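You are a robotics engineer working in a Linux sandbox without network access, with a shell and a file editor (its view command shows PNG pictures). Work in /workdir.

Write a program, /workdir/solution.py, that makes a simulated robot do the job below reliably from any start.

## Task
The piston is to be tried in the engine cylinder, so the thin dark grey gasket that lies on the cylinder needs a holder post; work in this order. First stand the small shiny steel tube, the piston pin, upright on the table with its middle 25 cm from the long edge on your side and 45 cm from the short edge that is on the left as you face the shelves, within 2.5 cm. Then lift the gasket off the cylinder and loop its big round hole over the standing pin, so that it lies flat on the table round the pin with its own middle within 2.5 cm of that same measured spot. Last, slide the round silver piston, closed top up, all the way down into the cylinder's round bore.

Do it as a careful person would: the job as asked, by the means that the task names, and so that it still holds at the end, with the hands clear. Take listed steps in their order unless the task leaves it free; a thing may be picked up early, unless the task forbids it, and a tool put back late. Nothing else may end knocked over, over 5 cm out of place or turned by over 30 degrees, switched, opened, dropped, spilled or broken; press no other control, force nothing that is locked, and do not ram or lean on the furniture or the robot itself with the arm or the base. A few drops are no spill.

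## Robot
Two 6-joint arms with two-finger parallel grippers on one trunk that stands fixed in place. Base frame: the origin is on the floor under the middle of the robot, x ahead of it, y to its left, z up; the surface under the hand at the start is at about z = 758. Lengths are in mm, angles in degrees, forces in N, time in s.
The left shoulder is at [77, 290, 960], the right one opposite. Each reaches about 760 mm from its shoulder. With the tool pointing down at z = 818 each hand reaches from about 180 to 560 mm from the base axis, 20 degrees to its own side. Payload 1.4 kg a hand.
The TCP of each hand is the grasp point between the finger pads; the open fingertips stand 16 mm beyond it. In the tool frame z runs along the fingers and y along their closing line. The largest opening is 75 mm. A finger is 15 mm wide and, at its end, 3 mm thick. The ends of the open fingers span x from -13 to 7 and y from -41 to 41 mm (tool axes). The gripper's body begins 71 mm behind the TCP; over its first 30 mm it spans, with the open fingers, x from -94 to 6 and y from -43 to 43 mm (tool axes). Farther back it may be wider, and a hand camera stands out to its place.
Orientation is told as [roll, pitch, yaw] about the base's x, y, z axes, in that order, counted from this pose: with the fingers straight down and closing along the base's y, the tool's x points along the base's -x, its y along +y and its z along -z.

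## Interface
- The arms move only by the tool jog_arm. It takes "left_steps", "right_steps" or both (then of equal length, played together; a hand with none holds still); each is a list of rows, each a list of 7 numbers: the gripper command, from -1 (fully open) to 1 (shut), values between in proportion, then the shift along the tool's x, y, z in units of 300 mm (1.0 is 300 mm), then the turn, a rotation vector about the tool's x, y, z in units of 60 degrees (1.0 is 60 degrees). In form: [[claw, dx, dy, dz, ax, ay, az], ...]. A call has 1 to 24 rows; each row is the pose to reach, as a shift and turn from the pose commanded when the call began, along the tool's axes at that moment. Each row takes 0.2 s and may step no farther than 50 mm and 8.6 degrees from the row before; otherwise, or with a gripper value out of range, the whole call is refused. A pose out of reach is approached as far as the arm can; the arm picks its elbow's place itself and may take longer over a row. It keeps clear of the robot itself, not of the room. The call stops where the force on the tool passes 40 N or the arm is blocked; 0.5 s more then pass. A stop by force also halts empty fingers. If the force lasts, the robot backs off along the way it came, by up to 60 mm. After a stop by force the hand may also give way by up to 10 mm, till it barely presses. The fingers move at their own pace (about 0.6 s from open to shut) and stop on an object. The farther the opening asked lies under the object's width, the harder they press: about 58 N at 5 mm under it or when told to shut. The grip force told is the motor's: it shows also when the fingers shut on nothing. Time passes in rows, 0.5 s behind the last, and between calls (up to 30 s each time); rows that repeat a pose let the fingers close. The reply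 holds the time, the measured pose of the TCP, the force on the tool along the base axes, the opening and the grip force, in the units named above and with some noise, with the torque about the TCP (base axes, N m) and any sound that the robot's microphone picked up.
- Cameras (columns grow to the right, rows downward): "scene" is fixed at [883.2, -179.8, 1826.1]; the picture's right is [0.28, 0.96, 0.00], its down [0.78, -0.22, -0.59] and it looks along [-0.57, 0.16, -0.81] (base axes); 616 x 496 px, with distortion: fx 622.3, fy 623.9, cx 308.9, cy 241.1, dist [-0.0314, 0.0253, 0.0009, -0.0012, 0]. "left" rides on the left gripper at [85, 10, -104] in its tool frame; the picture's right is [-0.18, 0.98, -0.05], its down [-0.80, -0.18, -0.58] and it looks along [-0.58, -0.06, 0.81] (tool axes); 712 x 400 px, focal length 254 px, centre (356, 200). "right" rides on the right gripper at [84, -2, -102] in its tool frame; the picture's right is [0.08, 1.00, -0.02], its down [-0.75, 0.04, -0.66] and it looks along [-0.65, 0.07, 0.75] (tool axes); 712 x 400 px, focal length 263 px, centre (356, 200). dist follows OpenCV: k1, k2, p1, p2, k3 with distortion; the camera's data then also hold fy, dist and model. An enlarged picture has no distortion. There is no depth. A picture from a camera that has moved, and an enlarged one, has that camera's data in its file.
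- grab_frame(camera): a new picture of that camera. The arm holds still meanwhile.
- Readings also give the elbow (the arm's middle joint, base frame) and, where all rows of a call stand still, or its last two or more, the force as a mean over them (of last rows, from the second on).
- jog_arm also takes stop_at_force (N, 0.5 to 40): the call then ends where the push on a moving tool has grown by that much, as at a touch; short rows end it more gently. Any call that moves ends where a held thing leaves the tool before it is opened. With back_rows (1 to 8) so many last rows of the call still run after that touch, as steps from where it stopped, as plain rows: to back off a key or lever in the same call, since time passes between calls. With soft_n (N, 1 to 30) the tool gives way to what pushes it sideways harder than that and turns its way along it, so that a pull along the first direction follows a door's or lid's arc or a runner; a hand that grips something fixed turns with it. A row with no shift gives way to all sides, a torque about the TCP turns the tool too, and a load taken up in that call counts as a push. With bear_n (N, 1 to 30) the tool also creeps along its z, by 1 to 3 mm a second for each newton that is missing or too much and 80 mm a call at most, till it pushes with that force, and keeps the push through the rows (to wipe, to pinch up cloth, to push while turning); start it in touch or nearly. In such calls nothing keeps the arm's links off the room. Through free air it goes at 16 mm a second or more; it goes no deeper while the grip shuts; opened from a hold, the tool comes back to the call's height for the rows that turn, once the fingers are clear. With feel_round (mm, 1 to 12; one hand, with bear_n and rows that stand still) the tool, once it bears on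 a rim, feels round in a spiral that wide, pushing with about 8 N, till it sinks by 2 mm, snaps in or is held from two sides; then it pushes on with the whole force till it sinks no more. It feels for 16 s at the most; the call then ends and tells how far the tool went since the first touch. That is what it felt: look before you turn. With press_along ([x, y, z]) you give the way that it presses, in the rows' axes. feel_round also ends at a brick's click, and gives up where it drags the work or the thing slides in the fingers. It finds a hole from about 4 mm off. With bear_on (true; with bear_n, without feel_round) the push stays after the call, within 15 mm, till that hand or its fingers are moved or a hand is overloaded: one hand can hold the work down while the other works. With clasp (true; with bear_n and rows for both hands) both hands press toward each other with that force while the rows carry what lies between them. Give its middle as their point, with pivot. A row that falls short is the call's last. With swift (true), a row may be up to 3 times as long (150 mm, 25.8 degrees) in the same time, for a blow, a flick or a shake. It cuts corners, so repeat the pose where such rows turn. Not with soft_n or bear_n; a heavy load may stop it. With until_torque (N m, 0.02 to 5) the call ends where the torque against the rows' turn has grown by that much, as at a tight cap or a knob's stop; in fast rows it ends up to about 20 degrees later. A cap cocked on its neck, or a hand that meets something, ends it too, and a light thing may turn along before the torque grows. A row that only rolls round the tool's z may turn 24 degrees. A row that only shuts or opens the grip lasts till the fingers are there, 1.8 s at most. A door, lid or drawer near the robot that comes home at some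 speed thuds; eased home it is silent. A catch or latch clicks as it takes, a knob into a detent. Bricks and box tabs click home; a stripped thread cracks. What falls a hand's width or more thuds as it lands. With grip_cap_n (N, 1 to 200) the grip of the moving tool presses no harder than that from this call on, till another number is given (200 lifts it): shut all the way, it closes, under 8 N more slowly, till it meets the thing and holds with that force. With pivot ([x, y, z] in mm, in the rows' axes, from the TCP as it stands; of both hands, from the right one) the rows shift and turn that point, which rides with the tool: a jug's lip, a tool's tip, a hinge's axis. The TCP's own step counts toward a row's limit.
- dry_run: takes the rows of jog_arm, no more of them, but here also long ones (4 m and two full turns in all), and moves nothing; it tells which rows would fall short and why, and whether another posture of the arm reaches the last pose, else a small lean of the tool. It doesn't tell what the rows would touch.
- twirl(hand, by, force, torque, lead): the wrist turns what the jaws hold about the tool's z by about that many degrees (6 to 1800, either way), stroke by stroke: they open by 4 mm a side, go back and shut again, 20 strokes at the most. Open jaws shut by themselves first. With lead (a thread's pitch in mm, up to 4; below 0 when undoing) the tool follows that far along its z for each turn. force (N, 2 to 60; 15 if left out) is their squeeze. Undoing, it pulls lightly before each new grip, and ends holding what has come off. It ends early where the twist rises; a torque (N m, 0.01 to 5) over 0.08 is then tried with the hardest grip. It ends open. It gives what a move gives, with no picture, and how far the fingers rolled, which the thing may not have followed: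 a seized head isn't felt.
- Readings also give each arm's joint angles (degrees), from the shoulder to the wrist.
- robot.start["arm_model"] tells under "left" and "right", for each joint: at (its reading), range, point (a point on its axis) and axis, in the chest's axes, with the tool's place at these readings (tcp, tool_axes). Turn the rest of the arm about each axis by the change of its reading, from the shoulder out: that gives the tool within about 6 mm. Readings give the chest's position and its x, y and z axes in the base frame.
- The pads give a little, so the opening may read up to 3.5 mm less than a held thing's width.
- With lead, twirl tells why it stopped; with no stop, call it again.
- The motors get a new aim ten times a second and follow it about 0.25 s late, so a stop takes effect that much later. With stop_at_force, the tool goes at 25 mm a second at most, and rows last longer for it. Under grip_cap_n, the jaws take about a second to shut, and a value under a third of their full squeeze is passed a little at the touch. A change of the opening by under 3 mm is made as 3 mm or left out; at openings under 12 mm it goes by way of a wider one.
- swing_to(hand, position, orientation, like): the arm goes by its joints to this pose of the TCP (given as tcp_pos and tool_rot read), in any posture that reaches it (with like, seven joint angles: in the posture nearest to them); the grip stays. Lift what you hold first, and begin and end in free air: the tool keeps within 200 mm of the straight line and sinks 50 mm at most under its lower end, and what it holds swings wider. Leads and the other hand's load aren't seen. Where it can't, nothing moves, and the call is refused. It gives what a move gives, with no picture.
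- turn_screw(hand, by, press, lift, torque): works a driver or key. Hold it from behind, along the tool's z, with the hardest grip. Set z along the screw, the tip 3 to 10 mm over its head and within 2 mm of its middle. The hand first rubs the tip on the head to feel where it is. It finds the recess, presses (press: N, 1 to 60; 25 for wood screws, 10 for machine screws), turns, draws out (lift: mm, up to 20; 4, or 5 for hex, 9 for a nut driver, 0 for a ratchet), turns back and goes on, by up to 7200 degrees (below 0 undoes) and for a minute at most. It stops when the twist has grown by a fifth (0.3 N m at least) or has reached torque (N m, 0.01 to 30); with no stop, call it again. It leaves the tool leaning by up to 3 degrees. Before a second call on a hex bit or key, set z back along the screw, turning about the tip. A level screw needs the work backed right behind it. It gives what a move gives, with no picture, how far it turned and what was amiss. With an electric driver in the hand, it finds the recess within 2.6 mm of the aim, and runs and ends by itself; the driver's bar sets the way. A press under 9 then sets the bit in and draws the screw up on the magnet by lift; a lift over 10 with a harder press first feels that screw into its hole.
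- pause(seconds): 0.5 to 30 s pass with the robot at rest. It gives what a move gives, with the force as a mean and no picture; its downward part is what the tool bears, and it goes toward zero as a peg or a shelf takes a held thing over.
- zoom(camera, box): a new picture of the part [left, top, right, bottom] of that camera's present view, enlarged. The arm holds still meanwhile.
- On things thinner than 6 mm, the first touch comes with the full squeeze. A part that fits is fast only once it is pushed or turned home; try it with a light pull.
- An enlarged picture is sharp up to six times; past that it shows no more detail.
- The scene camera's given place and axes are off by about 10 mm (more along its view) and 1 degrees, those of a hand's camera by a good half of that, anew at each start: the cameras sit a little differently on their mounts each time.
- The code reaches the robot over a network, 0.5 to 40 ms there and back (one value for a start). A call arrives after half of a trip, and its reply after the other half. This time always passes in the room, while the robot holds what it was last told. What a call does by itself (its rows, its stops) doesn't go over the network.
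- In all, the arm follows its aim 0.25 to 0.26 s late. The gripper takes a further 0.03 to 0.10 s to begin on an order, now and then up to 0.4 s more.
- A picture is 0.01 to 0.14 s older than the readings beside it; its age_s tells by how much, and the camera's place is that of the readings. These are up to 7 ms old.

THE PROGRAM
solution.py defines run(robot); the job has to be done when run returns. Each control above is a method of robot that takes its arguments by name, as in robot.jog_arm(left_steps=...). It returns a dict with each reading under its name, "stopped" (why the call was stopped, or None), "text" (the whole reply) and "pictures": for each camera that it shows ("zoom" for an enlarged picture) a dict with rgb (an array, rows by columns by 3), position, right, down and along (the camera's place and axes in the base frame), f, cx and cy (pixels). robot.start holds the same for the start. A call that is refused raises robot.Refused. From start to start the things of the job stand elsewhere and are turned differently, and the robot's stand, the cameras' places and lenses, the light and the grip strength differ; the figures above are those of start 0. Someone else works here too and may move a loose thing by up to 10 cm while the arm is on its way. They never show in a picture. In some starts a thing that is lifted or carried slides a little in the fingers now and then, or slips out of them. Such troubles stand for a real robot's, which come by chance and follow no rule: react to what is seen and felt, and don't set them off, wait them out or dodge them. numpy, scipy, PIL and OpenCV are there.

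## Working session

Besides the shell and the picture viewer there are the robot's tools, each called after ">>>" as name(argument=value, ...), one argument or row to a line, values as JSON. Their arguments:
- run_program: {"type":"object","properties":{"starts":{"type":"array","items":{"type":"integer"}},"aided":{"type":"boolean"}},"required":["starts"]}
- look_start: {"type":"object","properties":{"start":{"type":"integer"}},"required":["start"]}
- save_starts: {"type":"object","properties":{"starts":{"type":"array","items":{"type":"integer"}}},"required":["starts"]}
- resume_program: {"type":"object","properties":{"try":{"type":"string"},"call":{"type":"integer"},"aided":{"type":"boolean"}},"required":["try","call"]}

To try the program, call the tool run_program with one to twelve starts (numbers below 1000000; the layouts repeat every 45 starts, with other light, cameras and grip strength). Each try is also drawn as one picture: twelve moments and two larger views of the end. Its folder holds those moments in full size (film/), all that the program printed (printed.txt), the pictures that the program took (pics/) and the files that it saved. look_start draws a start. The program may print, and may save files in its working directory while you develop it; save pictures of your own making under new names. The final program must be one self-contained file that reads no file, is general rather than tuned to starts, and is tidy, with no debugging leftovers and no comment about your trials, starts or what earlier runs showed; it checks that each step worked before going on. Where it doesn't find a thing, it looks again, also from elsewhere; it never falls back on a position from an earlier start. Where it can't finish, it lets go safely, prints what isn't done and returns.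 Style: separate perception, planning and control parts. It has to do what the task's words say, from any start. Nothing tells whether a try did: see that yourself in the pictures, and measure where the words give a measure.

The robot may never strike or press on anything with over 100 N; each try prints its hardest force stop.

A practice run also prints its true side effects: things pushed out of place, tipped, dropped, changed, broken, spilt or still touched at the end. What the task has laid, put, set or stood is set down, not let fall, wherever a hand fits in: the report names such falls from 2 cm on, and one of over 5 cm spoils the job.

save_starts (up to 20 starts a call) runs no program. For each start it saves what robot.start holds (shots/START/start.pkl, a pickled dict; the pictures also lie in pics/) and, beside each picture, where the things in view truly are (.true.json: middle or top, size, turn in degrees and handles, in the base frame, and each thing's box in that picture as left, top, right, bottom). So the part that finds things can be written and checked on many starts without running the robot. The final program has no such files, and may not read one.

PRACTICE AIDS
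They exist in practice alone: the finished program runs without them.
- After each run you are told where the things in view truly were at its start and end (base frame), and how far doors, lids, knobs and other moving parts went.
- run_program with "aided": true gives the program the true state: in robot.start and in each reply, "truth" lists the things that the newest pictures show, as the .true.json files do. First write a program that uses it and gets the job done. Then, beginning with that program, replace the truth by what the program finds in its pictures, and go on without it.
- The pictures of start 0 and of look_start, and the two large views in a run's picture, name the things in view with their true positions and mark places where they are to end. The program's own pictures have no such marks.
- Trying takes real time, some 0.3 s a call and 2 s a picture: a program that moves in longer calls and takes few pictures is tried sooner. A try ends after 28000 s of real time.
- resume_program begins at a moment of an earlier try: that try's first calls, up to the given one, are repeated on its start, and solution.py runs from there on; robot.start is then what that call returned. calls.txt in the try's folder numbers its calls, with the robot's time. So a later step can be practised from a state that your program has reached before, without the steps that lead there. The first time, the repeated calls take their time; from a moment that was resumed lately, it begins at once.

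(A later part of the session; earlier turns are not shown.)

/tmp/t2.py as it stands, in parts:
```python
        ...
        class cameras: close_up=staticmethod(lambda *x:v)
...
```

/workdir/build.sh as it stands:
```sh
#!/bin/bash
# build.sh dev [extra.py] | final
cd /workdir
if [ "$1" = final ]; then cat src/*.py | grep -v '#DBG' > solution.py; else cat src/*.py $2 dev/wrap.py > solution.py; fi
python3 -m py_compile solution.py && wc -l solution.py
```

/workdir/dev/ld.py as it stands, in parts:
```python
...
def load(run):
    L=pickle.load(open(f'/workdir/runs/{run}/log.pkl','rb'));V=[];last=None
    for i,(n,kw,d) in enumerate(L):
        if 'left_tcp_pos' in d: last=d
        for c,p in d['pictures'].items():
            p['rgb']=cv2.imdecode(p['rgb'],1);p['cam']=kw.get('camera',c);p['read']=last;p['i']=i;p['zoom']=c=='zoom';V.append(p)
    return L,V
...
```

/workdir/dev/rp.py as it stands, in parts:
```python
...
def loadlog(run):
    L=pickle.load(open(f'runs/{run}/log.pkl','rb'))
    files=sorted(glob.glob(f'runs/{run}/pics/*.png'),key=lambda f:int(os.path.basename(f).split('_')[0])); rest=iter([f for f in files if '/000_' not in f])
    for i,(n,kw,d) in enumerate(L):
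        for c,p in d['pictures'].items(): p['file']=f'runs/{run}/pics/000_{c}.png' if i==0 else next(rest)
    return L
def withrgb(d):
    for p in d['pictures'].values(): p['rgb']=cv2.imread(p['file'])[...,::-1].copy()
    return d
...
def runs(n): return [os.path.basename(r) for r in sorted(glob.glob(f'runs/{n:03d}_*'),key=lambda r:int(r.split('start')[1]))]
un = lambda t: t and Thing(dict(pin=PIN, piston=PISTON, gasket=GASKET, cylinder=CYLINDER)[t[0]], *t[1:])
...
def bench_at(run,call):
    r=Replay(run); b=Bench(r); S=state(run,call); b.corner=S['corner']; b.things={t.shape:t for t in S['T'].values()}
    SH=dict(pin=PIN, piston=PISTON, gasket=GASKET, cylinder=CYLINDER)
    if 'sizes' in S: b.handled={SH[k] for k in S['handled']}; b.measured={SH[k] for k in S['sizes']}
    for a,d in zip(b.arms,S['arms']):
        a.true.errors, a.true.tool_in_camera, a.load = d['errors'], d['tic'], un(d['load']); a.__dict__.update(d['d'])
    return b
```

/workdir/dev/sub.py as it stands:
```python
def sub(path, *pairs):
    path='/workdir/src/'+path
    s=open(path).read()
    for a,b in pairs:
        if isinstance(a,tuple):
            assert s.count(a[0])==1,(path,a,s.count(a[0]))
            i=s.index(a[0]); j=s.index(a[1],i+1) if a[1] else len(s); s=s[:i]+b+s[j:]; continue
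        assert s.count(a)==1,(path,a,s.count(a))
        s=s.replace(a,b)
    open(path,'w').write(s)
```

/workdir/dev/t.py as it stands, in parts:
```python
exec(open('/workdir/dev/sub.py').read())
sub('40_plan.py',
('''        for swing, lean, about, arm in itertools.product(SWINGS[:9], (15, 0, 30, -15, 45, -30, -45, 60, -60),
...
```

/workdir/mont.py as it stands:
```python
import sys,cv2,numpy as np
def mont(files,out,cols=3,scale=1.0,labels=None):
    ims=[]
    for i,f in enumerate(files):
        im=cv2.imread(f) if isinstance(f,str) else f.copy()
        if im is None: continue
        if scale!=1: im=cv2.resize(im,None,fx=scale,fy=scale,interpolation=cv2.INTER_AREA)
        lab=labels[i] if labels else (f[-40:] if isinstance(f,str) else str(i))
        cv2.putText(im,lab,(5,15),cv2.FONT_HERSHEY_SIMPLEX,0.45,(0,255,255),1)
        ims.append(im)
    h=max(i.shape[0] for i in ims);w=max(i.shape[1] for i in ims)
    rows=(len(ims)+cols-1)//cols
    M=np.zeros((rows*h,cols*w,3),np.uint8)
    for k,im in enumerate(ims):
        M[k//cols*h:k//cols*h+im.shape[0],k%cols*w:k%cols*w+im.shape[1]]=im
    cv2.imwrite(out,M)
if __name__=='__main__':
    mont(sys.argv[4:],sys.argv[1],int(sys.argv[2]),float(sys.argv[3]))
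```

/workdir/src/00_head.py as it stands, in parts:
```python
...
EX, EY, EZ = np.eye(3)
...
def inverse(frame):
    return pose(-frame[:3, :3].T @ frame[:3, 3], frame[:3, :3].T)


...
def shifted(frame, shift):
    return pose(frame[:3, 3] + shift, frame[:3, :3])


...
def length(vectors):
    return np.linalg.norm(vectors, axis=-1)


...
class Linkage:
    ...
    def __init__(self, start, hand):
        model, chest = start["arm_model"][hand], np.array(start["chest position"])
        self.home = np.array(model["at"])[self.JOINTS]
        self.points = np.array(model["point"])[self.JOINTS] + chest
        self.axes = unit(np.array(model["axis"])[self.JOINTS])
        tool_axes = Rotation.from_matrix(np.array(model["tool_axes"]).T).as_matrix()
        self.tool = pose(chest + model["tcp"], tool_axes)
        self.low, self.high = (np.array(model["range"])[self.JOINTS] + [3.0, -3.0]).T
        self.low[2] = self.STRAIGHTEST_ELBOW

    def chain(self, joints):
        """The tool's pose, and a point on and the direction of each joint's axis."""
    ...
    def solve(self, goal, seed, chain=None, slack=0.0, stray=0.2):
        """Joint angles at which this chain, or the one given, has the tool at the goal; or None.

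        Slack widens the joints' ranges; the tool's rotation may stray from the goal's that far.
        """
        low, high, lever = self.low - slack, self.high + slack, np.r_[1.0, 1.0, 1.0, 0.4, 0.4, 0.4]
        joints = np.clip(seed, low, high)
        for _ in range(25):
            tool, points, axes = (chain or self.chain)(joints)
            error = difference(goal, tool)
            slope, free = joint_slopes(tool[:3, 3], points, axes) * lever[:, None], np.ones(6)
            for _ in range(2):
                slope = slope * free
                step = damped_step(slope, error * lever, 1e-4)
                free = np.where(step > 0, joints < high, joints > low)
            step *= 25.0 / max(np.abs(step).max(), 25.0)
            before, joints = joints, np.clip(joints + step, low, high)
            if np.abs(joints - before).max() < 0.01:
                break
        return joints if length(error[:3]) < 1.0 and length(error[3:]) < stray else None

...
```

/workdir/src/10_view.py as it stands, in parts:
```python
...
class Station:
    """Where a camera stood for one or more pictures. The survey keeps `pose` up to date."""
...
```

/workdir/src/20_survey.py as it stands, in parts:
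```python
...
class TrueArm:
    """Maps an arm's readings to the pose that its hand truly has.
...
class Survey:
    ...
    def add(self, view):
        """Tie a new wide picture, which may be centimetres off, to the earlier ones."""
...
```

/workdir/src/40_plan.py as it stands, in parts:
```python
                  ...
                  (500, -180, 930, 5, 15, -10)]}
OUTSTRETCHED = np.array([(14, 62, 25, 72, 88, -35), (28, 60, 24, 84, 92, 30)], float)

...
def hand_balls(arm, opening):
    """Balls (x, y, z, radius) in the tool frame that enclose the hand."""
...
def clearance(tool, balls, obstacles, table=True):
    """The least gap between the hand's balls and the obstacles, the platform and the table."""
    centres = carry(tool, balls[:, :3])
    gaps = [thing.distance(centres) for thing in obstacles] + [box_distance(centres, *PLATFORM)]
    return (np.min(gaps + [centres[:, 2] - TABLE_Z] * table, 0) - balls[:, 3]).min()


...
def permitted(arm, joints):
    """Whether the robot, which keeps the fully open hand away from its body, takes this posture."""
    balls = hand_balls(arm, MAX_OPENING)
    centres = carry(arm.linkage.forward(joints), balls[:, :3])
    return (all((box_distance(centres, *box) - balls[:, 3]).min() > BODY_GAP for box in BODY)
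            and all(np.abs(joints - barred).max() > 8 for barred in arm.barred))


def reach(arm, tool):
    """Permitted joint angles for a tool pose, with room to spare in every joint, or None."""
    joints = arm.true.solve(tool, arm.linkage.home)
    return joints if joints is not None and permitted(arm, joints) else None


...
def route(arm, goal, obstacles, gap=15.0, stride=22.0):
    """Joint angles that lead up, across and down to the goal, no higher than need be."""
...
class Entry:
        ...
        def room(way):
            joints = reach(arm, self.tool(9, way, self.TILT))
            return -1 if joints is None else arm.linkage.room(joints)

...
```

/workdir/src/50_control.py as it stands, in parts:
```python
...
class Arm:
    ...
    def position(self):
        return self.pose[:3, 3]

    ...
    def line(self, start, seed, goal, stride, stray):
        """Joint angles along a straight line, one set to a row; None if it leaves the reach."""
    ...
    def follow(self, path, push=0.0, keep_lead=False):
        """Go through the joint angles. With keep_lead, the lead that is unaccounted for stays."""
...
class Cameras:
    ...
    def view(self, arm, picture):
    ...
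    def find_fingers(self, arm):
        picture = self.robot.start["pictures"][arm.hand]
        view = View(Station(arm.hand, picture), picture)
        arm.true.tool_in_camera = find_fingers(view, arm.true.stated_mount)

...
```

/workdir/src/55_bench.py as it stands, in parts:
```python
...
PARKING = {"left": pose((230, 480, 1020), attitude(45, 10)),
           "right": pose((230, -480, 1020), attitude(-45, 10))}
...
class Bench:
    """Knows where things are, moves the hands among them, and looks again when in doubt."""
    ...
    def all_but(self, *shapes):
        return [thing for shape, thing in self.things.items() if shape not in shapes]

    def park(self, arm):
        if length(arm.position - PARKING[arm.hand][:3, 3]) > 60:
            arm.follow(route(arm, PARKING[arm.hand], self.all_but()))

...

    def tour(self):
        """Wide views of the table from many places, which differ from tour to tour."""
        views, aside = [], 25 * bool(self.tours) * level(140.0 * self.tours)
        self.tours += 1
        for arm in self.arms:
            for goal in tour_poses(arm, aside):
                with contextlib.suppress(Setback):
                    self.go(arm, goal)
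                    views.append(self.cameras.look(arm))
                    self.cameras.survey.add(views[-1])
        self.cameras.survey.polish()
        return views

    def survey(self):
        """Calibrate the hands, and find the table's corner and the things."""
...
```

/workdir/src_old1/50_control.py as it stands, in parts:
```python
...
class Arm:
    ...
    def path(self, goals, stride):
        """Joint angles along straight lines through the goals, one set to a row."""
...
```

```bash
cd /workdir && cat runs/067_start220/pics/029_left.json; cat > dev/re67.py <<'E'
exec(open('/workdir/dev/rp.py').read())
s=sys.argv[1]
start=withrgb(loadlog(f'068_start{s}')[0][2])
files=[f for f in sorted(glob.glob(f'runs/067_start{s}/pics/*.png')) if '/000_' not in f]
class R:
    class Refused(Exception): pass
r=R(); r.start=start
b=Bench(r); arm=b.arms[0]
for a in b.arms: b.cameras.find_fingers(a)
seed=arm.linkage.home
for f in files:
    p=json.load(open(f[:-4]+'.json')); p['rgb']=cv2.imread(f)[...,::-1].copy()
    tool=Station('left',p).stated@inverse(arm.true.stated_mount)
    j=arm.linkage.solve(tool,arm.linkage.home,slack=20.)
    arm.play=np.clip(arm.joints-j,-TrueArm.PLAY,TrueArm.PLAY); arm.joints=j
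    v=b.cameras.view(arm,p); b.cameras.survey.add(v)
    print(os.path.basename(f),j,arm.position,arm.true.errors[:12])
print(arm.linkage.low,arm.linkage.high)
pickle.dump((arm.true.errors,arm.true.tool_in_camera,arm.joints,arm.play),open(f'/tmp/st{s}.pkl','wb'))
try: print(len(route(arm,PARKING['left'],[])))
except Setback as e: print(e)
goal=PARKING['left']; start=arm.pose; balls=hand_balls(arm,75.); joints=reach(arm,goal); stride=22
for z in min(start[2, 3], goal[2, 3]) + np.arange(0, 260, 20):
    first, last = (shifted(end, max(z - end[2, 3], 0) * EZ) for end in (start, goal))
    up = arm.line(start, arm.joints, first, stride, stray=25); down = arm.line(goal, joints, last, stride, stray=25)
    out=[round(z),round(clearance(first,balls,[])),round(clearance(last,balls,[])),bool(up),bool(down)]
    if up and down:
        count = int(np.abs(down[-1] - up[-1]).max() * 8 / stride) + 2
        for across in (arm.line(first, up[-1], last, stride, stray=25), list(np.linspace(up[-1], down[-1], count))):
            out.append(across and (round(min(clearance(arm.true.tool(p), balls, []) for p in across)), ''.join('.x'[not permitted(arm,p)] for p in across)))
    print(out)
E
python3 dev/re67.py 220 & python3 dev/re67.py 78 > /tmp/o78.txt; wait; cat /tmp/o78.txt
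```

```text
{"position": [391.9, 61.2, 1021.8], "right": [0.0874, 0.994, -0.0647], "down": [0.5995, -0.0005, 0.8004], "along": [0.7956, -0.1087, -0.596], "f": 273.6, "cx": 356.0, "cy": 200.0, "age_s": 0.033}004_left.png [ 8.99 12.39 93.11 75.26 90.4   9.15] [329.18 248.21 978.89] [-1.    0.    0.    0.   -0.95  0.    0.    0.    0.    0.    0.    0.  ]
006_left.png [-17.94  26.38  68.51  81.12  91.96  16.91] [398.19 408.46 989.26] [-1.    0.   -5.81 -0.39 -1.38  0.01 -0.01  0.72  0.01 -1.34  1.55 -1.25]
009_left.png [-25.89  22.38  76.82  82.1   89.43  60.24] [383.18 421.6  988.35] [-1.   -0.    0.43 -0.16 -1.34  0.01 -0.01  0.86 -0.09 -1.53  1.32 -0.63]
011_left.png [  3.81   9.09 100.3   56.4   84.33  59.35] [402.81 229.98 964.28] [-1.    0.   -0.99 -0.19 -1.47  0.11 -0.11  1.04 -0.45 -1.41  1.35 -0.73]
014_left.png [32.15 32.93 78.72 79.9  87.24  2.95] [329.69 122.35 919.68] [-1.   -0.   -1.37 -0.35 -1.46  0.1  -0.1   1.04 -0.34 -1.6   1.41 -0.81]
016_left.png [ 42.19  34.22  68.95  74.55  84.49 -36.56] [365.62  45.11 938.98] [-1.    0.   -4.07 -0.34 -1.47  0.25 -0.25  0.97 -0.89 -0.9   1.49 -0.62]
019_left.png [23.08 39.65 63.81 64.99 75.87 13.96] [449.69  80.19 928.45] [-1.   -0.   -3.49 -0.31 -1.56 -0.08  0.08  0.68 -0.42 -1.1   1.53 -0.69]
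021_left.png [19.47 45.78 56.41 38.75 84.44 -3.29] [598.52 100.03 941.28] [-1.   -0.   -2.17 -0.29 -1.55  0.16 -0.16  0.76 -0.18 -1.34  1.52 -0.76]
024_left.png [ 6.63 42.45 60.15 55.01 95.27 15.77] [557.45 252.96 924.7 ] [-1.    0.   -2.02 -0.26 -1.53  0.25 -0.25  0.89 -0.15 -1.41  1.55 -0.74]
026_left.png [ 14.02  60.69  27.26  70.82  87.99 -35.01] [594.66 190.8  923.76] [-0.44 -0.66 -3.45 -0.25 -1.55 -0.14 -0.15  0.89 -0.4  -1.1   1.54 -0.73]
029_left.png [27.8  62.59 16.99 87.81 91.74 29.88] [500.56  55.69 943.05] [ 3.81 -4.27 -1.22 -0.23 -1.54  0.26 -0.38  0.73  0.47 -1.86  1.59 -0.85]
[-145.  -85.   22.  -85.    5. -115.] [170. 115. 172.  85. 175. 115.]
26
[943, 164, 161, True, True, (152, '........................'), (161, '..............................')]
[963, 184, 161, False, True]
[983, 204, 161, False, True]
[1003, 224, 161, False, True]
[1023, 244, 164, False, True]
[1043, 264, 182, False, True]
[1063, 284, 200, False, True]
[1083, 304, 219, False, True]
[1103, 324, 238, False, True]
[1123, 344, 257, False, True]
[1143, 364, 276, False, True]
[1163, 384, 296, False, True]
[1183, 404, 315, False, False]
004_left.png [ 7.95 12.44 91.7  76.3  90.6   7.66] [330.54 250.59 980.01] [-1.    0.    0.    0.   -0.95  0.    0.    0.    0.    0.    0.    0.  ]
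006_left.png [-18.3   26.37  67.42  81.91  92.11  16.28] [399.23 408.37 996.13] [-1.    0.   -5.24 -0.05 -1.06  0.   -0.   -0.3  -0.07 -3.13  0.28 -3.87]
009_left.png [-26.02  24.37  75.95  84.18  90.86  62.2 ] [377.06 423.65 979.73] [-1.   -0.    1.45 -0.   -0.99  0.22 -0.22  0.1  -0.12 -3.05 -0.66 -3.13]
011_left.png [  3.79  10.56 101.04  56.39  86.35  60.63] [398.6  228.4  960.86] [-1.   -0.    7.73 -0.1  -0.85  0.04 -0.04  0.33 -0.18 -3.8  -0.84 -2.96]
014_left.png [31.5  34.99 77.48 81.48 89.71  4.02] [327.54 122.11 917.9 ] [-1.    0.    7.3  -0.14 -0.63  0.04 -0.04  0.19  0.05 -4.07 -0.89 -3.15]
016_left.png [ 41.5   36.71  67.13  76.62  87.2  -35.57] [362.66  42.28 936.53] [-1.    0.    6.5  -0.13 -0.71  0.03 -0.03  0.22 -0.3  -3.72 -0.84 -3.03]
019_left.png [22.11 42.77 60.15 67.8  78.04 15.34] [453.18  81.47 928.17] [-1.   -0.    6.39 -0.13 -0.76 -0.16  0.16  0.29 -0.31 -3.68 -0.77 -2.98]
021_left.png [18.31 48.58 52.49 42.39 86.28 -1.77] [596.47  88.88 942.88] [-0.16 -1.3   5.78 -0.14 -0.74 -1.07  0.43  0.25 -0.42 -3.49 -0.78 -2.93]
024_left.png [ 4.09 44.69 57.33 57.39 97.11 17.47] [560.58 262.   927.08] [-0.27 -0.78  5.76 -0.14 -0.76 -0.36  0.37  0.39 -0.41 -3.53 -0.77 -2.93]
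026_left.png [ 13.9   62.12  24.37  72.5   88.23 -34.74] [604.14 178.82 926.75] [-0.17  1.25  4.95 -0.22 -0.91 -1.49  0.25  0.39 -0.44 -3.39 -0.77 -2.92]
029_left.png [27.98 64.1  14.55 89.44 92.   30.05] [499.47  43.2  941.6 ] [ 0.23  0.85  3.3  -0.14 -0.84 -1.21  0.3   0.37 -0.4  -3.38 -0.71 -2.93]
[-145.  -85.   22.  -85.    5. -115.] [170. 115. 172.  85. 175. 115.]
the left arm finds no free way
[942, 161, 161, False, True]
[962, 181, 161, False, True]
[982, 201, 161, False, True]
[1002, 221, 161, False, True]
[1022, 241, 163, False, True]
[1042, 261, 181, False, True]
[1062, 281, 199, False, True]
[1082, 301, 218, False, True]
[1102, 321, 237, False, True]
[1122, 341, 256, False, True]
[1142, 361, 275, False, True]
[1162, 381, 294, False, True]
[1182, 401, 314, False, False]
```

```bash
cd /workdir && cat > dev/rng.py <<'E'
exec(open('/workdir/dev/rp.py').read())
for n in map(int,sys.argv[1:]):
  for run in runs(n):
    try: S=pickle.load(open(f'runs/{run}/states.pkl','rb'))
    except Exception: continue
    low=np.array([-145,-85,22,-85,5,-115]); high=np.array([170,115,172,85,175,115]); out=[]
    for c in sorted(S):
        s=pickle.loads(S[c])
        for h,a in zip('lr',s['arms']):
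            j=a['d']['joints']; v=np.maximum(low-j,j-high)
            if v.max()>0.5:
                e=f'{h}{v.argmax()}:{v.max():.1f}'
                if not out or not out[-1].endswith(e): out.append(f'{c}={e}')
    s=pickle.loads(S[23])['arms'][0]['d']
    print(run,s['joints'][1:4],s['aim'][1:4],' '.join(out[:9]))
E
python3 dev/rng.py 53 54 65 66 68
```

```text
053_start109 [61.05 21.25 85.91] [59.49 24.36 84.2 ] 22=l3:0.9
053_start110 [58.81 25.86 83.14] [59.56 24.33 83.8 ] 
053_start111 [59.88 24.99 83.89] [59.49 24.36 84.2 ] 
053_start112 [60.85 22.45 84.95] [59.52 24.36 84.2 ] 
053_start113 [59.92 24.66 83.99] [59.49 24.35 83.8 ] 
053_start114 [59.22 25.66 83.42] [59.49 24.36 84.2 ] 0=r3:1.7 20=l2:5.1
053_start115 [62.05 20.78 86.01] [59.49 24.36 84.2 ] 23=l2:1.2 85=r2:2.0
053_start116 [59.99 24.21 83.08] [59.59 24.3  83.81] 
053_start117 [59.39 26.18 83.  ] [59.49 24.27 83.81] 
053_start118 [59.5  25.9  83.22] [59.51 24.36 84.2 ] 183=l3:0.7
053_start119 [59.94 25.21 83.79] [59.49 24.36 84.2 ] 
053_start152 [58.06 28.16 82.27] [59.49 24.36 84.2 ] 
054_start116 [60.27 23.52 82.95] [59.49 24.36 83.79] 
054_start135 [59.48 25.57 83.73] [59.51 24.36 84.2 ] 
054_start136 [61.4  20.3  86.41] [59.49 24.36 84.2 ] 0=r3:1.2 23=l2:1.7 51=l3:2.6
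054_start137 [58.9  27.06 81.86] [59.49 24.37 83.79] 
054_start138 [60.46 24.08 84.45] [59.52 24.36 84.2 ] 
054_start139 [60.87 21.23 86.01] [59.52 24.36 84.2 ] 22=l3:1.0 42=r2:1.2
054_start140 [60.15 25.7  83.57] [59.49 24.36 84.2 ] 
054_start141 [60.44 24.34 83.95] [59.49 24.37 83.79] 
054_start142 [59.91 25.15 83.62] [59.48 24.37 83.79] 
054_start143 [59.72 26.07 82.88] [59.63 24.22 83.82] 
054_start144 [59.74 25.2  83.6 ] [59.49 24.37 83.79] 
054_start145 [58.78 25.27 83.7 ] [59.54 24.35 84.21] 
065_start35 [60.2  25.   83.85] [59.52 24.36 84.2 ] 
065_start40 [59.17 26.13 82.85] [59.49 24.36 84.2 ] 
065_start41 [59.85 25.14 83.81] [59.51 24.36 84.2 ] 
065_start80 [59.53 26.91 83.01] [59.52 24.36 84.2 ] 0=r3:1.1
065_start85 [59.39 24.93 83.98] [59.49 24.36 84.2 ] 
065_start86 [59.72 25.25 83.72] [59.49 24.36 84.2 ] 
065_start130 [60.21 24.27 84.26] [59.53 24.36 84.2 ] 42=r2:0.9
065_start131 [59.7  23.88 84.44] [59.49 24.36 84.2 ] 195=r3:0.6
066_start35 [60.18 24.78 84.11] [59.49 24.36 84.2 ] 
066_start38 [59.81 24.45 82.92] [59.66 24.17 83.83] 
066_start46 [59.94 25.01 83.55] [59.49 24.36 84.2 ] 
066_start49 [59.87 24.39 84.08] [59.49 24.36 84.2 ] 
066_start53 [60.76 24.36 83.67] [59.49 24.36 83.79] 184=r2:1.5
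066_start60 [61.56 19.44 86.15] [59.49 24.37 83.79] 22=l2:2.6
066_start73 [61.24 22.49 85.37] [59.49 24.36 84.2 ] 
066_start74 [59.57 26.   83.17] [59.49 24.36 84.2 ] 
066_start80 [59.6  26.55 82.96] [59.53 24.36 84.2 ] 0=r3:1.1
066_start91 [59.15 26.59 82.74] [59.5  24.33 83.81] 50=l2:1.3 53=l3:1.2
066_start105 [59.4  24.91 83.37] [59.48 24.38 83.79] 
066_start125 [60.11 24.25 84.24] [59.49 24.36 84.2 ] 
068_start78 [61.48 21.71 85.37] [59.49 24.36 84.2 ] 
068_start220 [61.53 19.1  86.84] [59.51 24.36 84.2 ] 22=l2:2.9
```

```bash
cd /workdir && cat > dev/stuck.py <<'E'
exec(open('/workdir/dev/rp.py').read())
rng=np.random.default_rng(0); n=bad=badup=0
for run in sys.argv[1:]:
    S=pickle.load(open(f'runs/{run}/states.pkl','rb')); b=bench_at(run,0); last=[np.zeros(6)]*2
    for c in sorted(S):
        s=pickle.loads(S[c]); T={un(t).shape:un(t) for t in s['things']}
        for i,(a,d) in enumerate(zip(b.arms,s['arms'])):
            a.true.errors, a.true.tool_in_camera, a.load = d['errors'], d['tic'], un(d['load']); a.__dict__.update(d['d'])
            j=a.joints.copy()
            if np.abs(j-last[i]).max()<2 or (j[2]>40 and a.linkage.room(j)>6): continue
            last[i]=j
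            for mm in (0,4,8):
                e=2*np.degrees(np.arccos(min(np.cos(np.radians(j[2]/2))+mm/530,0.998)))
                a.joints=j+(e-j[2])*TrueArm.FLEX; n+=1
                obs=[t for k,t in T.items() if not(a.load and k is a.load.shape)]
                up=a.line(a.pose,a.joints,shifted(a.pose,50*EZ),8.,20.)
                if not up and a.position[2]<900: badup+=1; print('   no rise',run,c,a.hand,mm,a.joints,a.position)
                try: route(a,PARKING[a.hand],obs)
                except Setback: bad+=1; print('STUCK',run,c,a.hand,mm,a.joints,a.position)
print(n,bad,badup)
E
python3 dev/stuck.py 068_start78 068_start220 066_start74 > /tmp/a.txt & python3 dev/stuck.py 065_start41 066_start49 066_start53 066_start35 > /tmp/b.txt; wait; cat /tmp/a.txt /tmp/b.txt | cut -c1-130 | tail -70
```

```text
STUCK 068_start220 22 left 4 [28.03 64.64 12.88 89.95 92.15 30.02] [494.56  49.49 936.76]
132 1 0
STUCK 065_start41 22 left 8 [27.84 64.78 15.28 88.74 92.04 29.97] [496.47  40.4  922.7 ]
STUCK 066_start49 22 left 8 [27.95 65.06 14.02 89.27 92.05 29.86] [499.86  46.37 936.26]
STUCK 066_start35 22 left 8 [27.87 65.23 14.68 89.16 91.89 30.03] [482.46  25.76 929.72]
156 3 0
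```

```bash
cd /workdir && python3 - <<'E'
exec(open('dev/sub.py').read())
sub('00_head.py',
('''        Slack widens the joints' ranges; the tool's rotation may stray from the goal's that far.
        """
        low, high, lever = self.low - slack, self.high + slack, np.r_[1.0, 1.0, 1.0, 0.4, 0.4, 0.4]
        joints = np.clip(seed, low, high)
''','''        The joints' ranges are widened by the slack, and as far as the seed lies outside them.
        The tool's rotation may stray from the goal's by the given angle.
        """
        low, high = np.minimum(self.low - slack, seed), np.maximum(self.high + slack, seed)
        joints, lever = seed, np.r_[1.0, 1.0, 1.0, 0.4, 0.4, 0.4]
'''),
('''        self.low[2] = self.STRAIGHTEST_ELBOW
''','''        self.low[2] = self.STRAIGHTEST_ELBOW
        self.usual = np.clip(self.home, self.low, self.high)
'''))
sub('40_plan.py',('arm.true.solve(tool, arm.linkage.home)','arm.true.solve(tool, arm.linkage.usual)'))
E
grep -n "\.solve(" src/*.py | grep -v linalg; sed -i 's/for mm in (0,4,8)/for mm in (0,4,8,12)/' dev/stuck.py
python3 dev/stuck.py 068_start78 068_start220 066_start74 066_start60 065_start40 > /tmp/a.txt & python3 dev/stuck.py 065_start41 066_start49 066_start53 066_start35 065_start131 > /tmp/b.txt; wait; cat /tmp/a.txt /tmp/b.txt | cut -c1-130 | tail -70;  python3 dev/re67.py 78 | tail -15 | head -5
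```

```text
src/20_survey.py:99:        return self.linkage.solve(goal, seed, lambda joints: self.chain(joints, play), **leeway)
src/40_plan.py:92:    joints = arm.true.solve(tool, arm.linkage.usual)
src/50_control.py:101:        joints = self.linkage.solve(read, told, slack=20.0)
src/50_control.py:126:            path.append(self.true.solve(waypoint, path[-1], self.play, slack=2.0, stray=stray))
src/50_control.py:154:            path.append(self.true.solve(goal, path[-1], self.play, slack=2.0, stray=3.0))
   no rise 065_start40 193 left 12 [ 26.49  73.17  16.24  91.95  87.67 -30.33] [495.07 103.58 857.68]
296 0 1
272 0 0
[-145.  -85.   22.  -85.    5. -115.] [170. 115. 172.  85. 175. 115.]
26
[942, 161, 161, True, True, (152, '........................'), (161, '................................')]
[962, 181, 161, True, True, (154, '........................'), (161, '................................')]
[982, 201, 161, True, True, None, (161, '................................')]
```

```bash
cd /workdir && python3 - <<'E'
exec(open('dev/sub.py').read())
sub('40_plan.py',('(28, 60, 24, 84, 92, 30)','(28, 60, 25, 79, 92, 30)'))
sub('55_bench.py',
(('    def park(self, arm):','    def tour(self):'),'''    def travel(self, arm, goal):
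        """Take a free way to the goal. If there is none, barred postures get another chance."""
        try:
            path = route(arm, goal, self.all_but(arm.load and arm.load.shape))
        except Setback:
            arm.barred.clear()
            raise
        arm.follow(path)

    def park(self, arm):
        if length(arm.position - PARKING[arm.hand][:3, 3]) > 60:
            self.travel(arm, PARKING[arm.hand])

    def go(self, arm, goal):
        """Bring one hand to the goal, with the other out of its way."""
        for other in self.arms:
            if other is not arm:
                self.park(other)
        self.travel(arm, goal)

'''))
E
./build.sh dev; for s in 78 220; do echo == $s; grep -E "PLAN|SETBACK|HOLD|GLANCE|UNDONE|REGRIP" runs/068_start$s/dbg.txt | sed -E 's/ +/ /g' | cut -c1-170 | awk '$1>135'; done; cat dev/ends.py; python3 dev/ends.py 067_start43 067_start221 067_start79
```

```text
2655 solution.py
== 78
148 UNDONE ['slide the piston into the bore']
154 PLAN piston right room 1.0 lean 20.0 swing 0.0 -0.0 firm 1.0
157 GLANCE piston [394.52 -21.39 800.43] [-1.2 1.89 -0.31] 32.82 0.88
164 HOLD piston [-12.85 -6.08 -7.49] 12.75 0.36 tilted [ -2.52 -2.26 -22.38] [0.48 0.54] 0.89
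164 SETBACK the piston has slid in the fingers
166 HOLD piston [-0.09 -0.25 0.3 ] -0.24 0.88 tilted [-0.08 -0.24 0.3 ] [ 0.01 -0.04] 0.88
203 UNDONE ['slide the piston into the bore']
209 PLAN piston right room 1.0 lean 20.0 swing 0.0 0.0 firm 1.0
212 GLANCE piston [392.54 -22.82 800.72] [-0.58 0.15 0.01] 32.55 0.89
219 HOLD piston [ 0.1 0.33 -0.18] 0.12 0.82 tilted [ 0.08 0.32 -0.16] [ 0.06 -0.06] 0.82
223 HOLD piston [ 0.31 -0.31 -0.15] -0.16 0.85 tilted [ 0.31 -0.31 -0.15] [-0.01 -0.03] 0.86
224 GLANCE cylinder [ 565.07 -173.91 831.88] [-0.34 -1.12 0.32] -96.82 0.96
230 HOLD piston [-1.49 -0.25 0.96] -0.72 0.86 tilted [-0.24 -0.08 0.22] [-1.01 -0.23] 0.88
259 UNDONE []
== 220
146 UNDONE ['slide the piston into the bore']
152 PLAN piston right room 1.0 lean 30.0 swing 0.0 0.0 firm 1.0
155 GLANCE piston [ 487.95 -288.02 801.87] [ 13.83 -12.42 2.36] 79.78 0.22
155 SETBACK the piston is not where it was
186 UNDONE ['slide the piston into the bore']
192 PLAN piston right room 1.0 lean 30.0 swing 0.0 0.0 firm 1.0
195 GLANCE piston [ 522.9 -295.93 797.67] [ 0.07 0.1 -1.45] 69.88 0.89
201 HOLD piston [ 0.68 0.12 -0.16] -7.77 0.84 tilted [ 0.7 0.11 -0.15] [-0.03 0.09] 0.85
205 HOLD piston [-0.47 -0.15 0.2 ] 3.53 0.81 tilted [-0.46 -0.15 0.22] [-0.03 -0.1 ] 0.8
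206 GLANCE cylinder [ 591.63 -157.04 829.72] [ 0.57 0.42 -0.67] -92.99 0.96
212 HOLD piston [ 0.77 0.27 -0.67] 0.74 0.74 tilted [ 0.01 -0.02 0.37] [-1.12 -0.5 ] 0.85
241 UNDONE []
import sys,cv2,numpy as np
T=[]
for r in sys.argv[1:]:
    im=cv2.imread(f'runs/{r}/film.png')[600:,70:570][150:]; cv2.putText(im,r,(5,18),0,0.6,(0,255,255),2); T.append(im)
while len(T)%3: T.append(T[0]*0)
cv2.imwrite('v/a.png',np.vstack([np.hstack(T[i:i+3]) for i in range(0,len(T),3)]))
```

View /workdir/v/a.png

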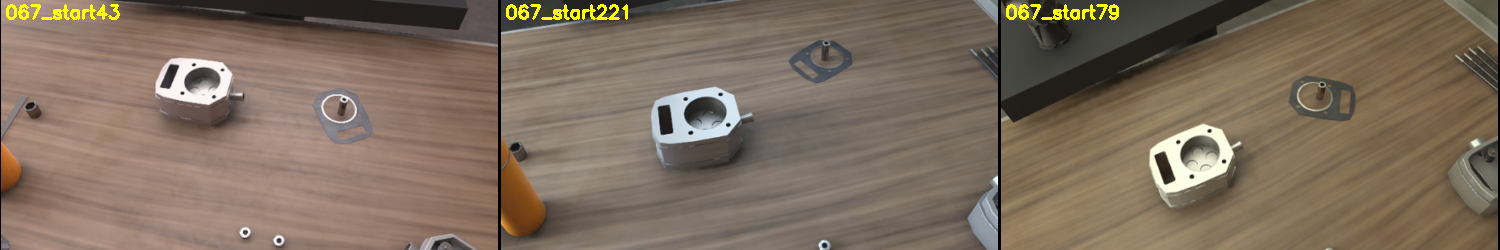

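```bash
cd /workdir && ./build.sh final && awk 'length>100' solution.py; cp solution.py final_v3.py
```

```text
2585 solution.py
```

>>> run_program(
  starts=[82,83,84,87,88,89,123,265,266,215,146,147],
)

```text
start 82: the program ran to its end; ended at 442 s after 203 calls; force stops 0; side effects: none; picture: runs/069_start82/film.png
truly, at the start (base frame, mm): wrist pin middle [517.0, 109.0, 781.0], turned -126.0 degrees; folding table top top [634.0, -310.0, 758.0], turned -92.0 degrees; steel head gasket middle [508.0, -92.0, 830.0], turned -92.0 degrees; piston middle [262.0, 11.0, 778.0], turned 64.0 degrees; engine cylinder middle [508.0, -80.0, 794.0], turned -92.0 degrees; short socket middle [575.0, -399.0, 772.0], turned -105.0 degrees; cylinder stud middle [606.0, 483.0, 762.0], turned -89.0 degrees
truly, at the end (base frame, mm): wrist pin middle [442.0, 154.0, 781.0], turned -125.0 degrees; folding table top top [634.0, -310.0, 758.0], turned -92.0 degrees; steel head gasket middle [442.0, 150.0, 759.0], turned -111.0 degrees; piston middle [506.0, -77.0, 778.0], turned 37.0 degrees; cylinder bore top [506.0, -77.0, 759.0], turned -99.0 degrees; steel rule middle [537.0, -512.0, 759.0], turned -140.0 degrees; small torque wrench setting grip middle [512.0, -693.0, 775.0], turned to 0.0 degrees (shut 0.0, open 270.0); short socket middle [575.0, -399.0, 772.0], turned -105.0 degrees; can lid middle [669.0, -436.0, 941.0], turned -17.0 degrees
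truly, parts that move: small torque wrench setting grip turns from 0 (shut) to 270 (open) degrees: 0 at the start, 0 to 0 on the way, 0 at the end
The job is done.

start 83: the program ran to its end; ended at 514 s after 233 calls; force stops 0; side effects: none; picture: runs/069_start83/film.png
truly, at the start (base frame, mm): wrist pin middle [710.0, -106.0, 789.0], turned -143.0 degrees; folding table top top [588.0, -345.0, 765.0], turned -96.0 degrees; steel head gasket middle [521.0, -168.0, 834.0], turned -96.0 degrees; piston middle [403.0, -116.0, 784.0], turned -178.0 degrees; engine cylinder middle [522.0, -156.0, 799.0], turned -96.0 degrees; short socket middle [519.0, -434.0, 779.0], turned -64.0 degrees; can lid middle [615.0, -473.0, 947.0], turned -21.0 degrees
truly, at the end (base frame, mm): wrist pin middle [424.0, 131.0, 789.0], turned -132.0 degrees; folding table top top [588.0, -345.0, 765.0], turned -96.0 degrees; steel head gasket middle [429.0, 130.0, 765.0], turned -1.0 degrees; piston middle [518.0, -150.0, 784.0], turned -73.0 degrees; steel rule middle [463.0, -557.0, 766.0], turned -165.0 degrees; short socket middle [519.0, -434.0, 779.0], turned -64.0 degrees; can lid middle [615.0, -473.0, 947.0], turned -21.0 degrees; small torque wrench setting grip middle [442.0, -719.0, 782.0], turned to 0.0 degrees (shut 0.0, open 270.0); small ratchet middle [556.0, -567.0, 775.0], turned -167.0 degrees; parts cleaner can middle [615.0, -473.0, 855.0], turned -21.0 degrees; taper punch middle [549.0, -647.0, 772.0], turned 111.0 degrees
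truly, parts that move: small torque wrench setting grip turns from 0 (shut) to 270 (open) degrees: 0 at the start, 0 to 0 on the way, 0 at the end
Setback: the piston is not where it was.
The job is done.

start 84: the program ran to its end; ended at 426 s after 197 calls; force stops 0; side effects: none; picture: runs/069_start84/film.png
truly, at the start (base frame, mm): wrist pin middle [575.0, 156.0, 788.0], turned -158.0 degrees; folding table top top [665.0, -255.0, 767.0], turned -88.0 degrees; steel head gasket middle [564.0, -89.0, 839.0], turned -88.0 degrees; piston middle [397.0, -179.0, 787.0], turned -167.0 degrees; cylinder bore top [563.0, -73.0, 767.0], turned -100.0 degrees; engine cylinder middle [563.0, -77.0, 803.0], turned -88.0 degrees; cylinder stud middle [576.0, 535.0, 771.0], turned -85.0 degrees; cylinder stud middle [581.0, 553.0, 771.0], turned -87.0 degrees; cylinder stud middle [574.0, 574.0, 771.0], turned -89.0 degrees; cylinder stud middle [579.0, 593.0, 771.0], turned -91.0 degrees; short socket middle [598.0, -371.0, 781.0], turned -40.0 degrees
truly, at the end (base frame, mm): wrist pin middle [439.0, 194.0, 788.0], turned -159.0 degrees; folding table top top [665.0, -255.0, 767.0], turned -88.0 degrees; steel head gasket middle [437.0, 190.0, 768.0], turned -106.0 degrees; piston middle [562.0, -74.0, 787.0], turned -159.0 degrees
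truly, parts that move: small torque wrench setting grip turns from 0 (shut) to 270 (open) degrees: 0 at the start, 0 to 0 on the way, 0 at the end
The job is done.

start 87: the program ran to its end; ended at 504 s after 238 calls; force stops 0; side effects: none; picture: runs/069_start87/film.png
truly, at the start (base frame, mm): wrist pin middle [569.0, 182.0, 779.0], turned -23.0 degrees; folding table top top [699.0, -255.0, 757.0], turned -85.0 degrees; steel head gasket middle [456.0, -104.0, 825.0], turned -85.0 degrees; piston middle [250.0, -31.0, 776.0], turned 28.0 degrees; cylinder bore top [455.0, -89.0, 757.0], turned -97.0 degrees; engine cylinder middle [455.0, -93.0, 791.0], turned -85.0 degrees; cylinder stud middle [576.0, 530.0, 761.0], turned -82.0 degrees; cylinder stud middle [572.0, 568.0, 761.0], turned -86.0 degrees; cylinder stud middle [580.0, 550.0, 761.0], turned -84.0 degrees; cylinder stud middle [577.0, 589.0, 761.0], turned -88.0 degrees; head nut middle [686.0, 57.0, 761.0], turned -17.0 degrees
truly, at the end (base frame, mm): wrist pin middle [456.0, 181.0, 779.0], turned -26.0 degrees; folding table top top [699.0, -255.0, 757.0], turned -85.0 degrees; steel head gasket middle [458.0, 184.0, 758.0], turned 29.0 degrees; piston middle [454.0, -88.0, 776.0], turned 41.0 degrees; cylinder bore top [454.0, -88.0, 757.0], turned -98.0 degrees
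The job is done.

start 88: the program ran to its end; ended at 478 s after 217 calls; force stops 0; side effects: none; picture: runs/069_start88/film.png
truly, at the start (base frame, mm): wrist pin middle [602.0, 96.0, 774.0], turned -146.0 degrees; folding table top top [580.0, -299.0, 751.0], turned -93.0 degrees; steel head gasket middle [402.0, -120.0, 823.0], turned -93.0 degrees; piston middle [289.0, -114.0, 772.0], turned 121.0 degrees; engine cylinder middle [403.0, -109.0, 787.0], turned -93.0 degrees; head nut middle [656.0, 71.0, 755.0], turned -153.0 degrees; head nut middle [650.0, 17.0, 755.0], turned -21.0 degrees; spark plug middle [691.0, 320.0, 828.0], turned -32.0 degrees; short socket middle [477.0, -434.0, 765.0], turned -127.0 degrees; cylinder head middle [704.0, 310.0, 786.0], turned -32.0 degrees; can lid middle [614.0, -425.0, 934.0], turned -18.0 degrees; cylinder stud middle [559.0, 495.0, 755.0], turned -90.0 degrees; nut dish middle [756.0, 123.0, 773.0], turned -46.0 degrees; head nut middle [708.0, -27.0, 755.0], turned -118.0 degrees; parts cleaner can middle [614.0, -425.0, 841.0], turned -18.0 degrees; cylinder stud middle [566.0, 513.0, 755.0], turned -92.0 degrees
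truly, at the end (base frame, mm): 
truly, parts that move: small torque wrench setting grip turns from 0 (shut) to 270 (open) degrees: 0 at the start, 0 to 0 on the way, 0 at the end
The job is done.

start 89: the program ran to its end; ended at 421 s after 198 calls; force stops 0; side effects: none; picture: runs/069_start89/film.png
truly, at the start (base frame, mm): wrist pin middle [668.0, 17.0, 776.0], turned 177.0 degrees; folding table top top [680.0, -299.0, 753.0], turned -87.0 degrees; steel head gasket middle [534.0, -101.0, 824.0], turned -87.0 degrees; piston middle [259.0, -40.0, 773.0], turned -133.0 degrees; engine cylinder middle [534.0, -90.0, 788.0], turned -87.0 degrees
truly, at the end (base frame, mm): wrist pin middle [450.0, 146.0, 776.0], turned -179.0 degrees; folding table top top [680.0, -299.0, 753.0], turned -87.0 degrees; steel head gasket middle [448.0, 143.0, 754.0], turned -111.0 degrees; piston middle [534.0, -86.0, 773.0], turned -168.0 degrees; cylinder bore top [534.0, -86.0, 753.0], turned -98.0 degrees; cylinder stud middle [579.0, 488.0, 757.0], turned -84.0 degrees; cylinder stud middle [577.0, 528.0, 757.0], turned -88.0 degrees; cylinder stud middle [584.0, 509.0, 757.0], turned -86.0 degrees; cylinder stud middle [582.0, 548.0, 757.0], turned -90.0 degrees
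The job is done.

start 123: the program ran to its end; ended at 470 s after 207 calls; force stops 0; side effects: none; picture: runs/069_start123/film.png
truly, at the start (base frame, mm): wrist pin middle [736.0, 63.0, 776.0], turned 99.0 degrees; folding table top top [638.0, -364.0, 753.0], turned -96.0 degrees; steel head gasket middle [564.0, -185.0, 827.0], turned -96.0 degrees; piston middle [396.0, -23.0, 774.0], turned 123.0 degrees; cylinder bore top [566.0, -170.0, 754.0], turned -108.0 degrees; engine cylinder middle [566.0, -174.0, 790.0], turned -96.0 degrees; short socket middle [572.0, -471.0, 767.0], turned -111.0 degrees; can lid middle [664.0, -492.0, 936.0], turned -21.0 degrees
truly, at the end (base frame, mm): 
truly, parts that move: small torque wrench setting grip turns from 0 (shut) to 270 (open) degrees: 0 at the start, 0 to 0 on the way, 0 at the end
The job is done.

start 265: the program ran to its end; ended at 556 s after 256 calls; force stops 0; side effects: none; picture: runs/069_start265/film.png
truly, at the start (base frame, mm): wrist pin middle [687.0, -102.0, 781.0], turned 129.0 degrees; folding table top top [661.0, -344.0, 758.0], turned -93.0 degrees; steel head gasket middle [591.0, -171.0, 830.0], turned -93.0 degrees; piston middle [476.0, -272.0, 778.0], turned 163.0 degrees; engine cylinder middle [591.0, -159.0, 794.0], turned -93.0 degrees; short socket middle [582.0, -447.0, 772.0], turned -138.0 degrees; can lid middle [695.0, -470.0, 941.0], turned -18.0 degrees
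truly, at the end (base frame, mm): wrist pin middle [477.0, 125.0, 781.0], turned -180.0 degrees; folding table top top [661.0, -344.0, 758.0], turned -93.0 degrees; steel head gasket middle [479.0, 124.0, 759.0], turned -46.0 degrees; piston middle [590.0, -156.0, 778.0], turned 175.0 degrees; cylinder bore top [590.0, -156.0, 759.0], turned -104.0 degrees; short socket middle [582.0, -447.0, 772.0], turned -138.0 degrees; steel rule middle [580.0, -545.0, 759.0], turned -160.0 degrees
The job is done.

start 266: the program ran to its end; ended at 461 s after 203 calls; force stops 0; side effects: none; picture: runs/069_start266/film.png
truly, at the start (base frame, mm): wrist pin middle [764.0, -98.0, 787.0], turned -176.0 degrees; folding table top top [599.0, -402.0, 765.0], turned -96.0 degrees; steel head gasket middle [565.0, -228.0, 840.0], turned -96.0 degrees; piston middle [376.0, -236.0, 786.0], turned 18.0 degrees; engine cylinder middle [567.0, -216.0, 802.0], turned -96.0 degrees; short socket middle [497.0, -540.0, 779.0], turned -88.0 degrees; can lid middle [625.0, -530.0, 947.0], turned -21.0 degrees; parts cleaner can middle [625.0, -530.0, 855.0], turned -21.0 degrees
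truly, at the end (base frame, mm): 
The job is done.

start 215: the program ran to its end; ended at 419 s after 193 calls; force stops 0; side effects: none; picture: runs/069_start215/film.png
truly, at the start (base frame, mm): wrist pin middle [478.0, 117.0, 778.0], turned 85.0 degrees; folding table top top [582.0, -355.0, 754.0], turned -95.0 degrees; steel head gasket middle [352.0, -163.0, 829.0], turned -95.0 degrees; piston middle [205.0, -111.0, 775.0], turned 25.0 degrees; cylinder bore top [354.0, -148.0, 754.0], turned -107.0 degrees; engine cylinder middle [353.0, -152.0, 791.0], turned -95.0 degrees; cylinder stud middle [595.0, 440.0, 758.0], turned -92.0 degrees; cylinder stud middle [598.0, 478.0, 758.0], turned -96.0 degrees; cylinder stud middle [602.0, 457.0, 758.0], turned -94.0 degrees; cylinder stud middle [606.0, 496.0, 758.0], turned -98.0 degrees; spark plug middle [661.0, 263.0, 837.0], turned -7.0 degrees; head nut middle [600.0, -70.0, 758.0], turned -126.0 degrees; head nut middle [575.0, -24.0, 758.0], turned -55.0 degrees; can lid middle [611.0, -482.0, 936.0], turned -20.0 degrees; cylinder head middle [678.0, 260.0, 791.0], turned -7.0 degrees; head nut middle [625.0, -28.0, 758.0], turned -13.0 degrees
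truly, at the end (base frame, mm): wrist pin middle [415.0, 121.0, 778.0], turned 81.0 degrees; folding table top top [582.0, -355.0, 754.0], turned -95.0 degrees; steel head gasket middle [412.0, 117.0, 754.0], turned -117.0 degrees; piston middle [350.0, -150.0, 775.0], turned 38.0 degrees; cylinder bore top [350.0, -150.0, 754.0], turned -103.0 degrees; short socket middle [505.0, -512.0, 768.0], turned -54.0 degrees; steel rule middle [513.0, -532.0, 755.0], turned 177.0 degrees; engine cylinder middle [350.0, -153.0, 791.0], turned -91.0 degrees; small torque wrench setting grip middle [440.0, -730.0, 770.0], turned to 0.0 degrees (shut 0.0, open 270.0); small ratchet middle [552.0, -577.0, 763.0], turned -166.0 degrees; parts cleaner can middle [611.0, -482.0, 844.0], turned -20.0 degrees; taper punch middle [546.0, -657.0, 761.0], turned 111.0 degrees
truly, parts that move: small torque wrench setting grip turns from 0 (shut) to 270 (open) degrees: 0 at the start, 0 to 0 on the way, 0 at the end
The job is done.

start 146: the program ran to its end; ended at 450 s after 222 calls; force stops 0; side effects: none; picture: runs/069_start146/film.png
truly, at the start (base frame, mm): wrist pin middle [675.0, 301.0, 779.0], turned -178.0 degrees; folding table top top [708.0, -174.0, 756.0], turned -83.0 degrees; steel head gasket middle [549.0, 29.0, 823.0], turned -83.0 degrees; piston middle [302.0, 98.0, 775.0], turned -59.0 degrees; engine cylinder middle [548.0, 41.0, 789.0], turned -83.0 degrees
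truly, at the end (base frame, mm): wrist pin middle [450.0, 258.0, 779.0], turned 175.0 degrees; folding table top top [708.0, -174.0, 756.0], turned -83.0 degrees; steel head gasket middle [452.0, 260.0, 757.0], turned 39.0 degrees; piston middle [548.0, 45.0, 775.0], turned -47.0 degrees
truly, parts that move: small torque wrench setting grip turns from 0 (shut) to 270 (open) degrees: 0 at the start, 0 to 0 on the way, 0 at the end
Setback: the piston is not where it was.
The job is done.

start 147: the program ran to its end; ended at 430 s after 195 calls; force stops 0; side effects: none; picture: runs/069_start147/film.png
truly, at the start (base frame, mm): wrist pin middle [615.0, -74.0, 791.0], turned -71.0 degrees; folding table top top [625.0, -377.0, 769.0], turned -96.0 degrees; steel head gasket middle [555.0, -199.0, 844.0], turned -96.0 degrees; piston middle [368.0, -176.0, 790.0], turned -80.0 degrees; engine cylinder middle [556.0, -187.0, 806.0], turned -96.0 degrees; steel rule middle [513.0, -516.0, 770.0], turned -136.0 degrees; short socket middle [558.0, -524.0, 783.0], turned -149.0 degrees; can lid middle [651.0, -505.0, 952.0], turned -21.0 degrees; parts cleaner can middle [651.0, -505.0, 859.0], turned -21.0 degrees
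truly, at the end (base frame, mm): wrist pin middle [470.0, 98.0, 791.0], turned -63.0 degrees; folding table top top [625.0, -377.0, 769.0], turned -96.0 degrees; steel head gasket middle [474.0, 97.0, 770.0], turned -26.0 degrees; piston middle [555.0, -184.0, 790.0], turned -88.0 degrees; steel rule middle [513.0, -516.0, 770.0], turned -136.0 degrees; short socket middle [558.0, -524.0, 783.0], turned -149.0 degrees; can lid middle [651.0, -505.0, 952.0], turned -21.0 degrees; small torque wrench setting grip middle [475.0, -750.0, 786.0], turned to 0.0 degrees (shut 0.0, open 270.0); small ratchet middle [590.0, -598.0, 779.0], turned -167.0 degrees
truly, parts that move: small torque wrench setting grip turns from 0 (shut) to 270 (open) degrees: 0 at the start, 0 to 0 on the way, 0 at the end
The job is done.
```

```bash
cd /workdir && python3 - <<'E'
import numpy as np
D={82:((634,-310,-92),(442,154),(442,150),(506,-77,778),(508,-80),778),
83:((588,-345,-96),(424,131),(429,130),(518,-150,784),(522,-156),784),
84:((665,-255,-88),(439,194),(437,190),(562,-74,787),(563,-77),787),
87:((699,-255,-85),(456,181),(458,184),(454,-88,776),(455,-93),776),
89:((680,-299,-87),(450,146),(448,143),(534,-86,773),(534,-90),773),
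265:((661,-344,-93),(477,125),(479,124),(590,-156,778),(591,-159),778),
215:((582,-355,-95),(415,121),(412,117),(350,-150,775),(353,-152),775),
146:((708,-174,-83),(450,258),(452,260),(548,45,775),(548,41),775),
147:((625,-377,-96),(470,98),(474,97),(555,-184,790),(556,-187),790)}
for s,(t,p,g,k,c,z) in D.items():
    a=np.radians(t[2]); R=np.array([[np.cos(a),-np.sin(a)],[np.sin(a),np.cos(a)]]); goal=t[:2]+R@[-455,-205]
    print(s,'pin off',round(np.hypot(*(p-goal))),'gasket off',round(np.hypot(*(g-goal))),'piston from start bore',round(np.hypot(*(k[:2]-(c+R@[-4,0])))),'dz',k[2]-z)
E
ls runs/069_start88/film; python3 - <<'E'
import cv2,numpy as np
T=[cv2.imread(f'/workdir/runs/069_start{s}/film.png')[600:] for s in (88,123,266)]
print([t.shape for t in T]); cv2.imwrite('/workdir/v/a.png',np.vstack(T))
E
```

```text
82 pin off 4 gasket off 4 piston from start bore 2 dz 0
83 pin off 8 gasket off 3 piston from start bore 5 dz 0
84 pin off 5 gasket off 8 piston from start bore 1 dz 0
87 pin off 1 gasket off 5 piston from start bore 1 dz 0
89 pin off 2 gasket off 4 piston from start bore 0 dz 0
265 pin off 5 gasket off 3 piston from start bore 2 dz 0
215 pin off 5 gasket off 6 piston from start bore 4 dz 0
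146 pin off 5 gasket off 8 piston from start bore 0 dz 0
147 pin off 2 gasket off 5 piston from start bore 2 dz 0
00_0s.png
01_23s.png
02_48s.png
03_73s.png
04_120s.png
05_150s.png
06_181s.png
07_228s.png
08_271s.png
09_343s.png
10_404s.png
11_478s.png
[(400, 1280, 3), (400, 1280, 3), (400, 1280, 3)]
```

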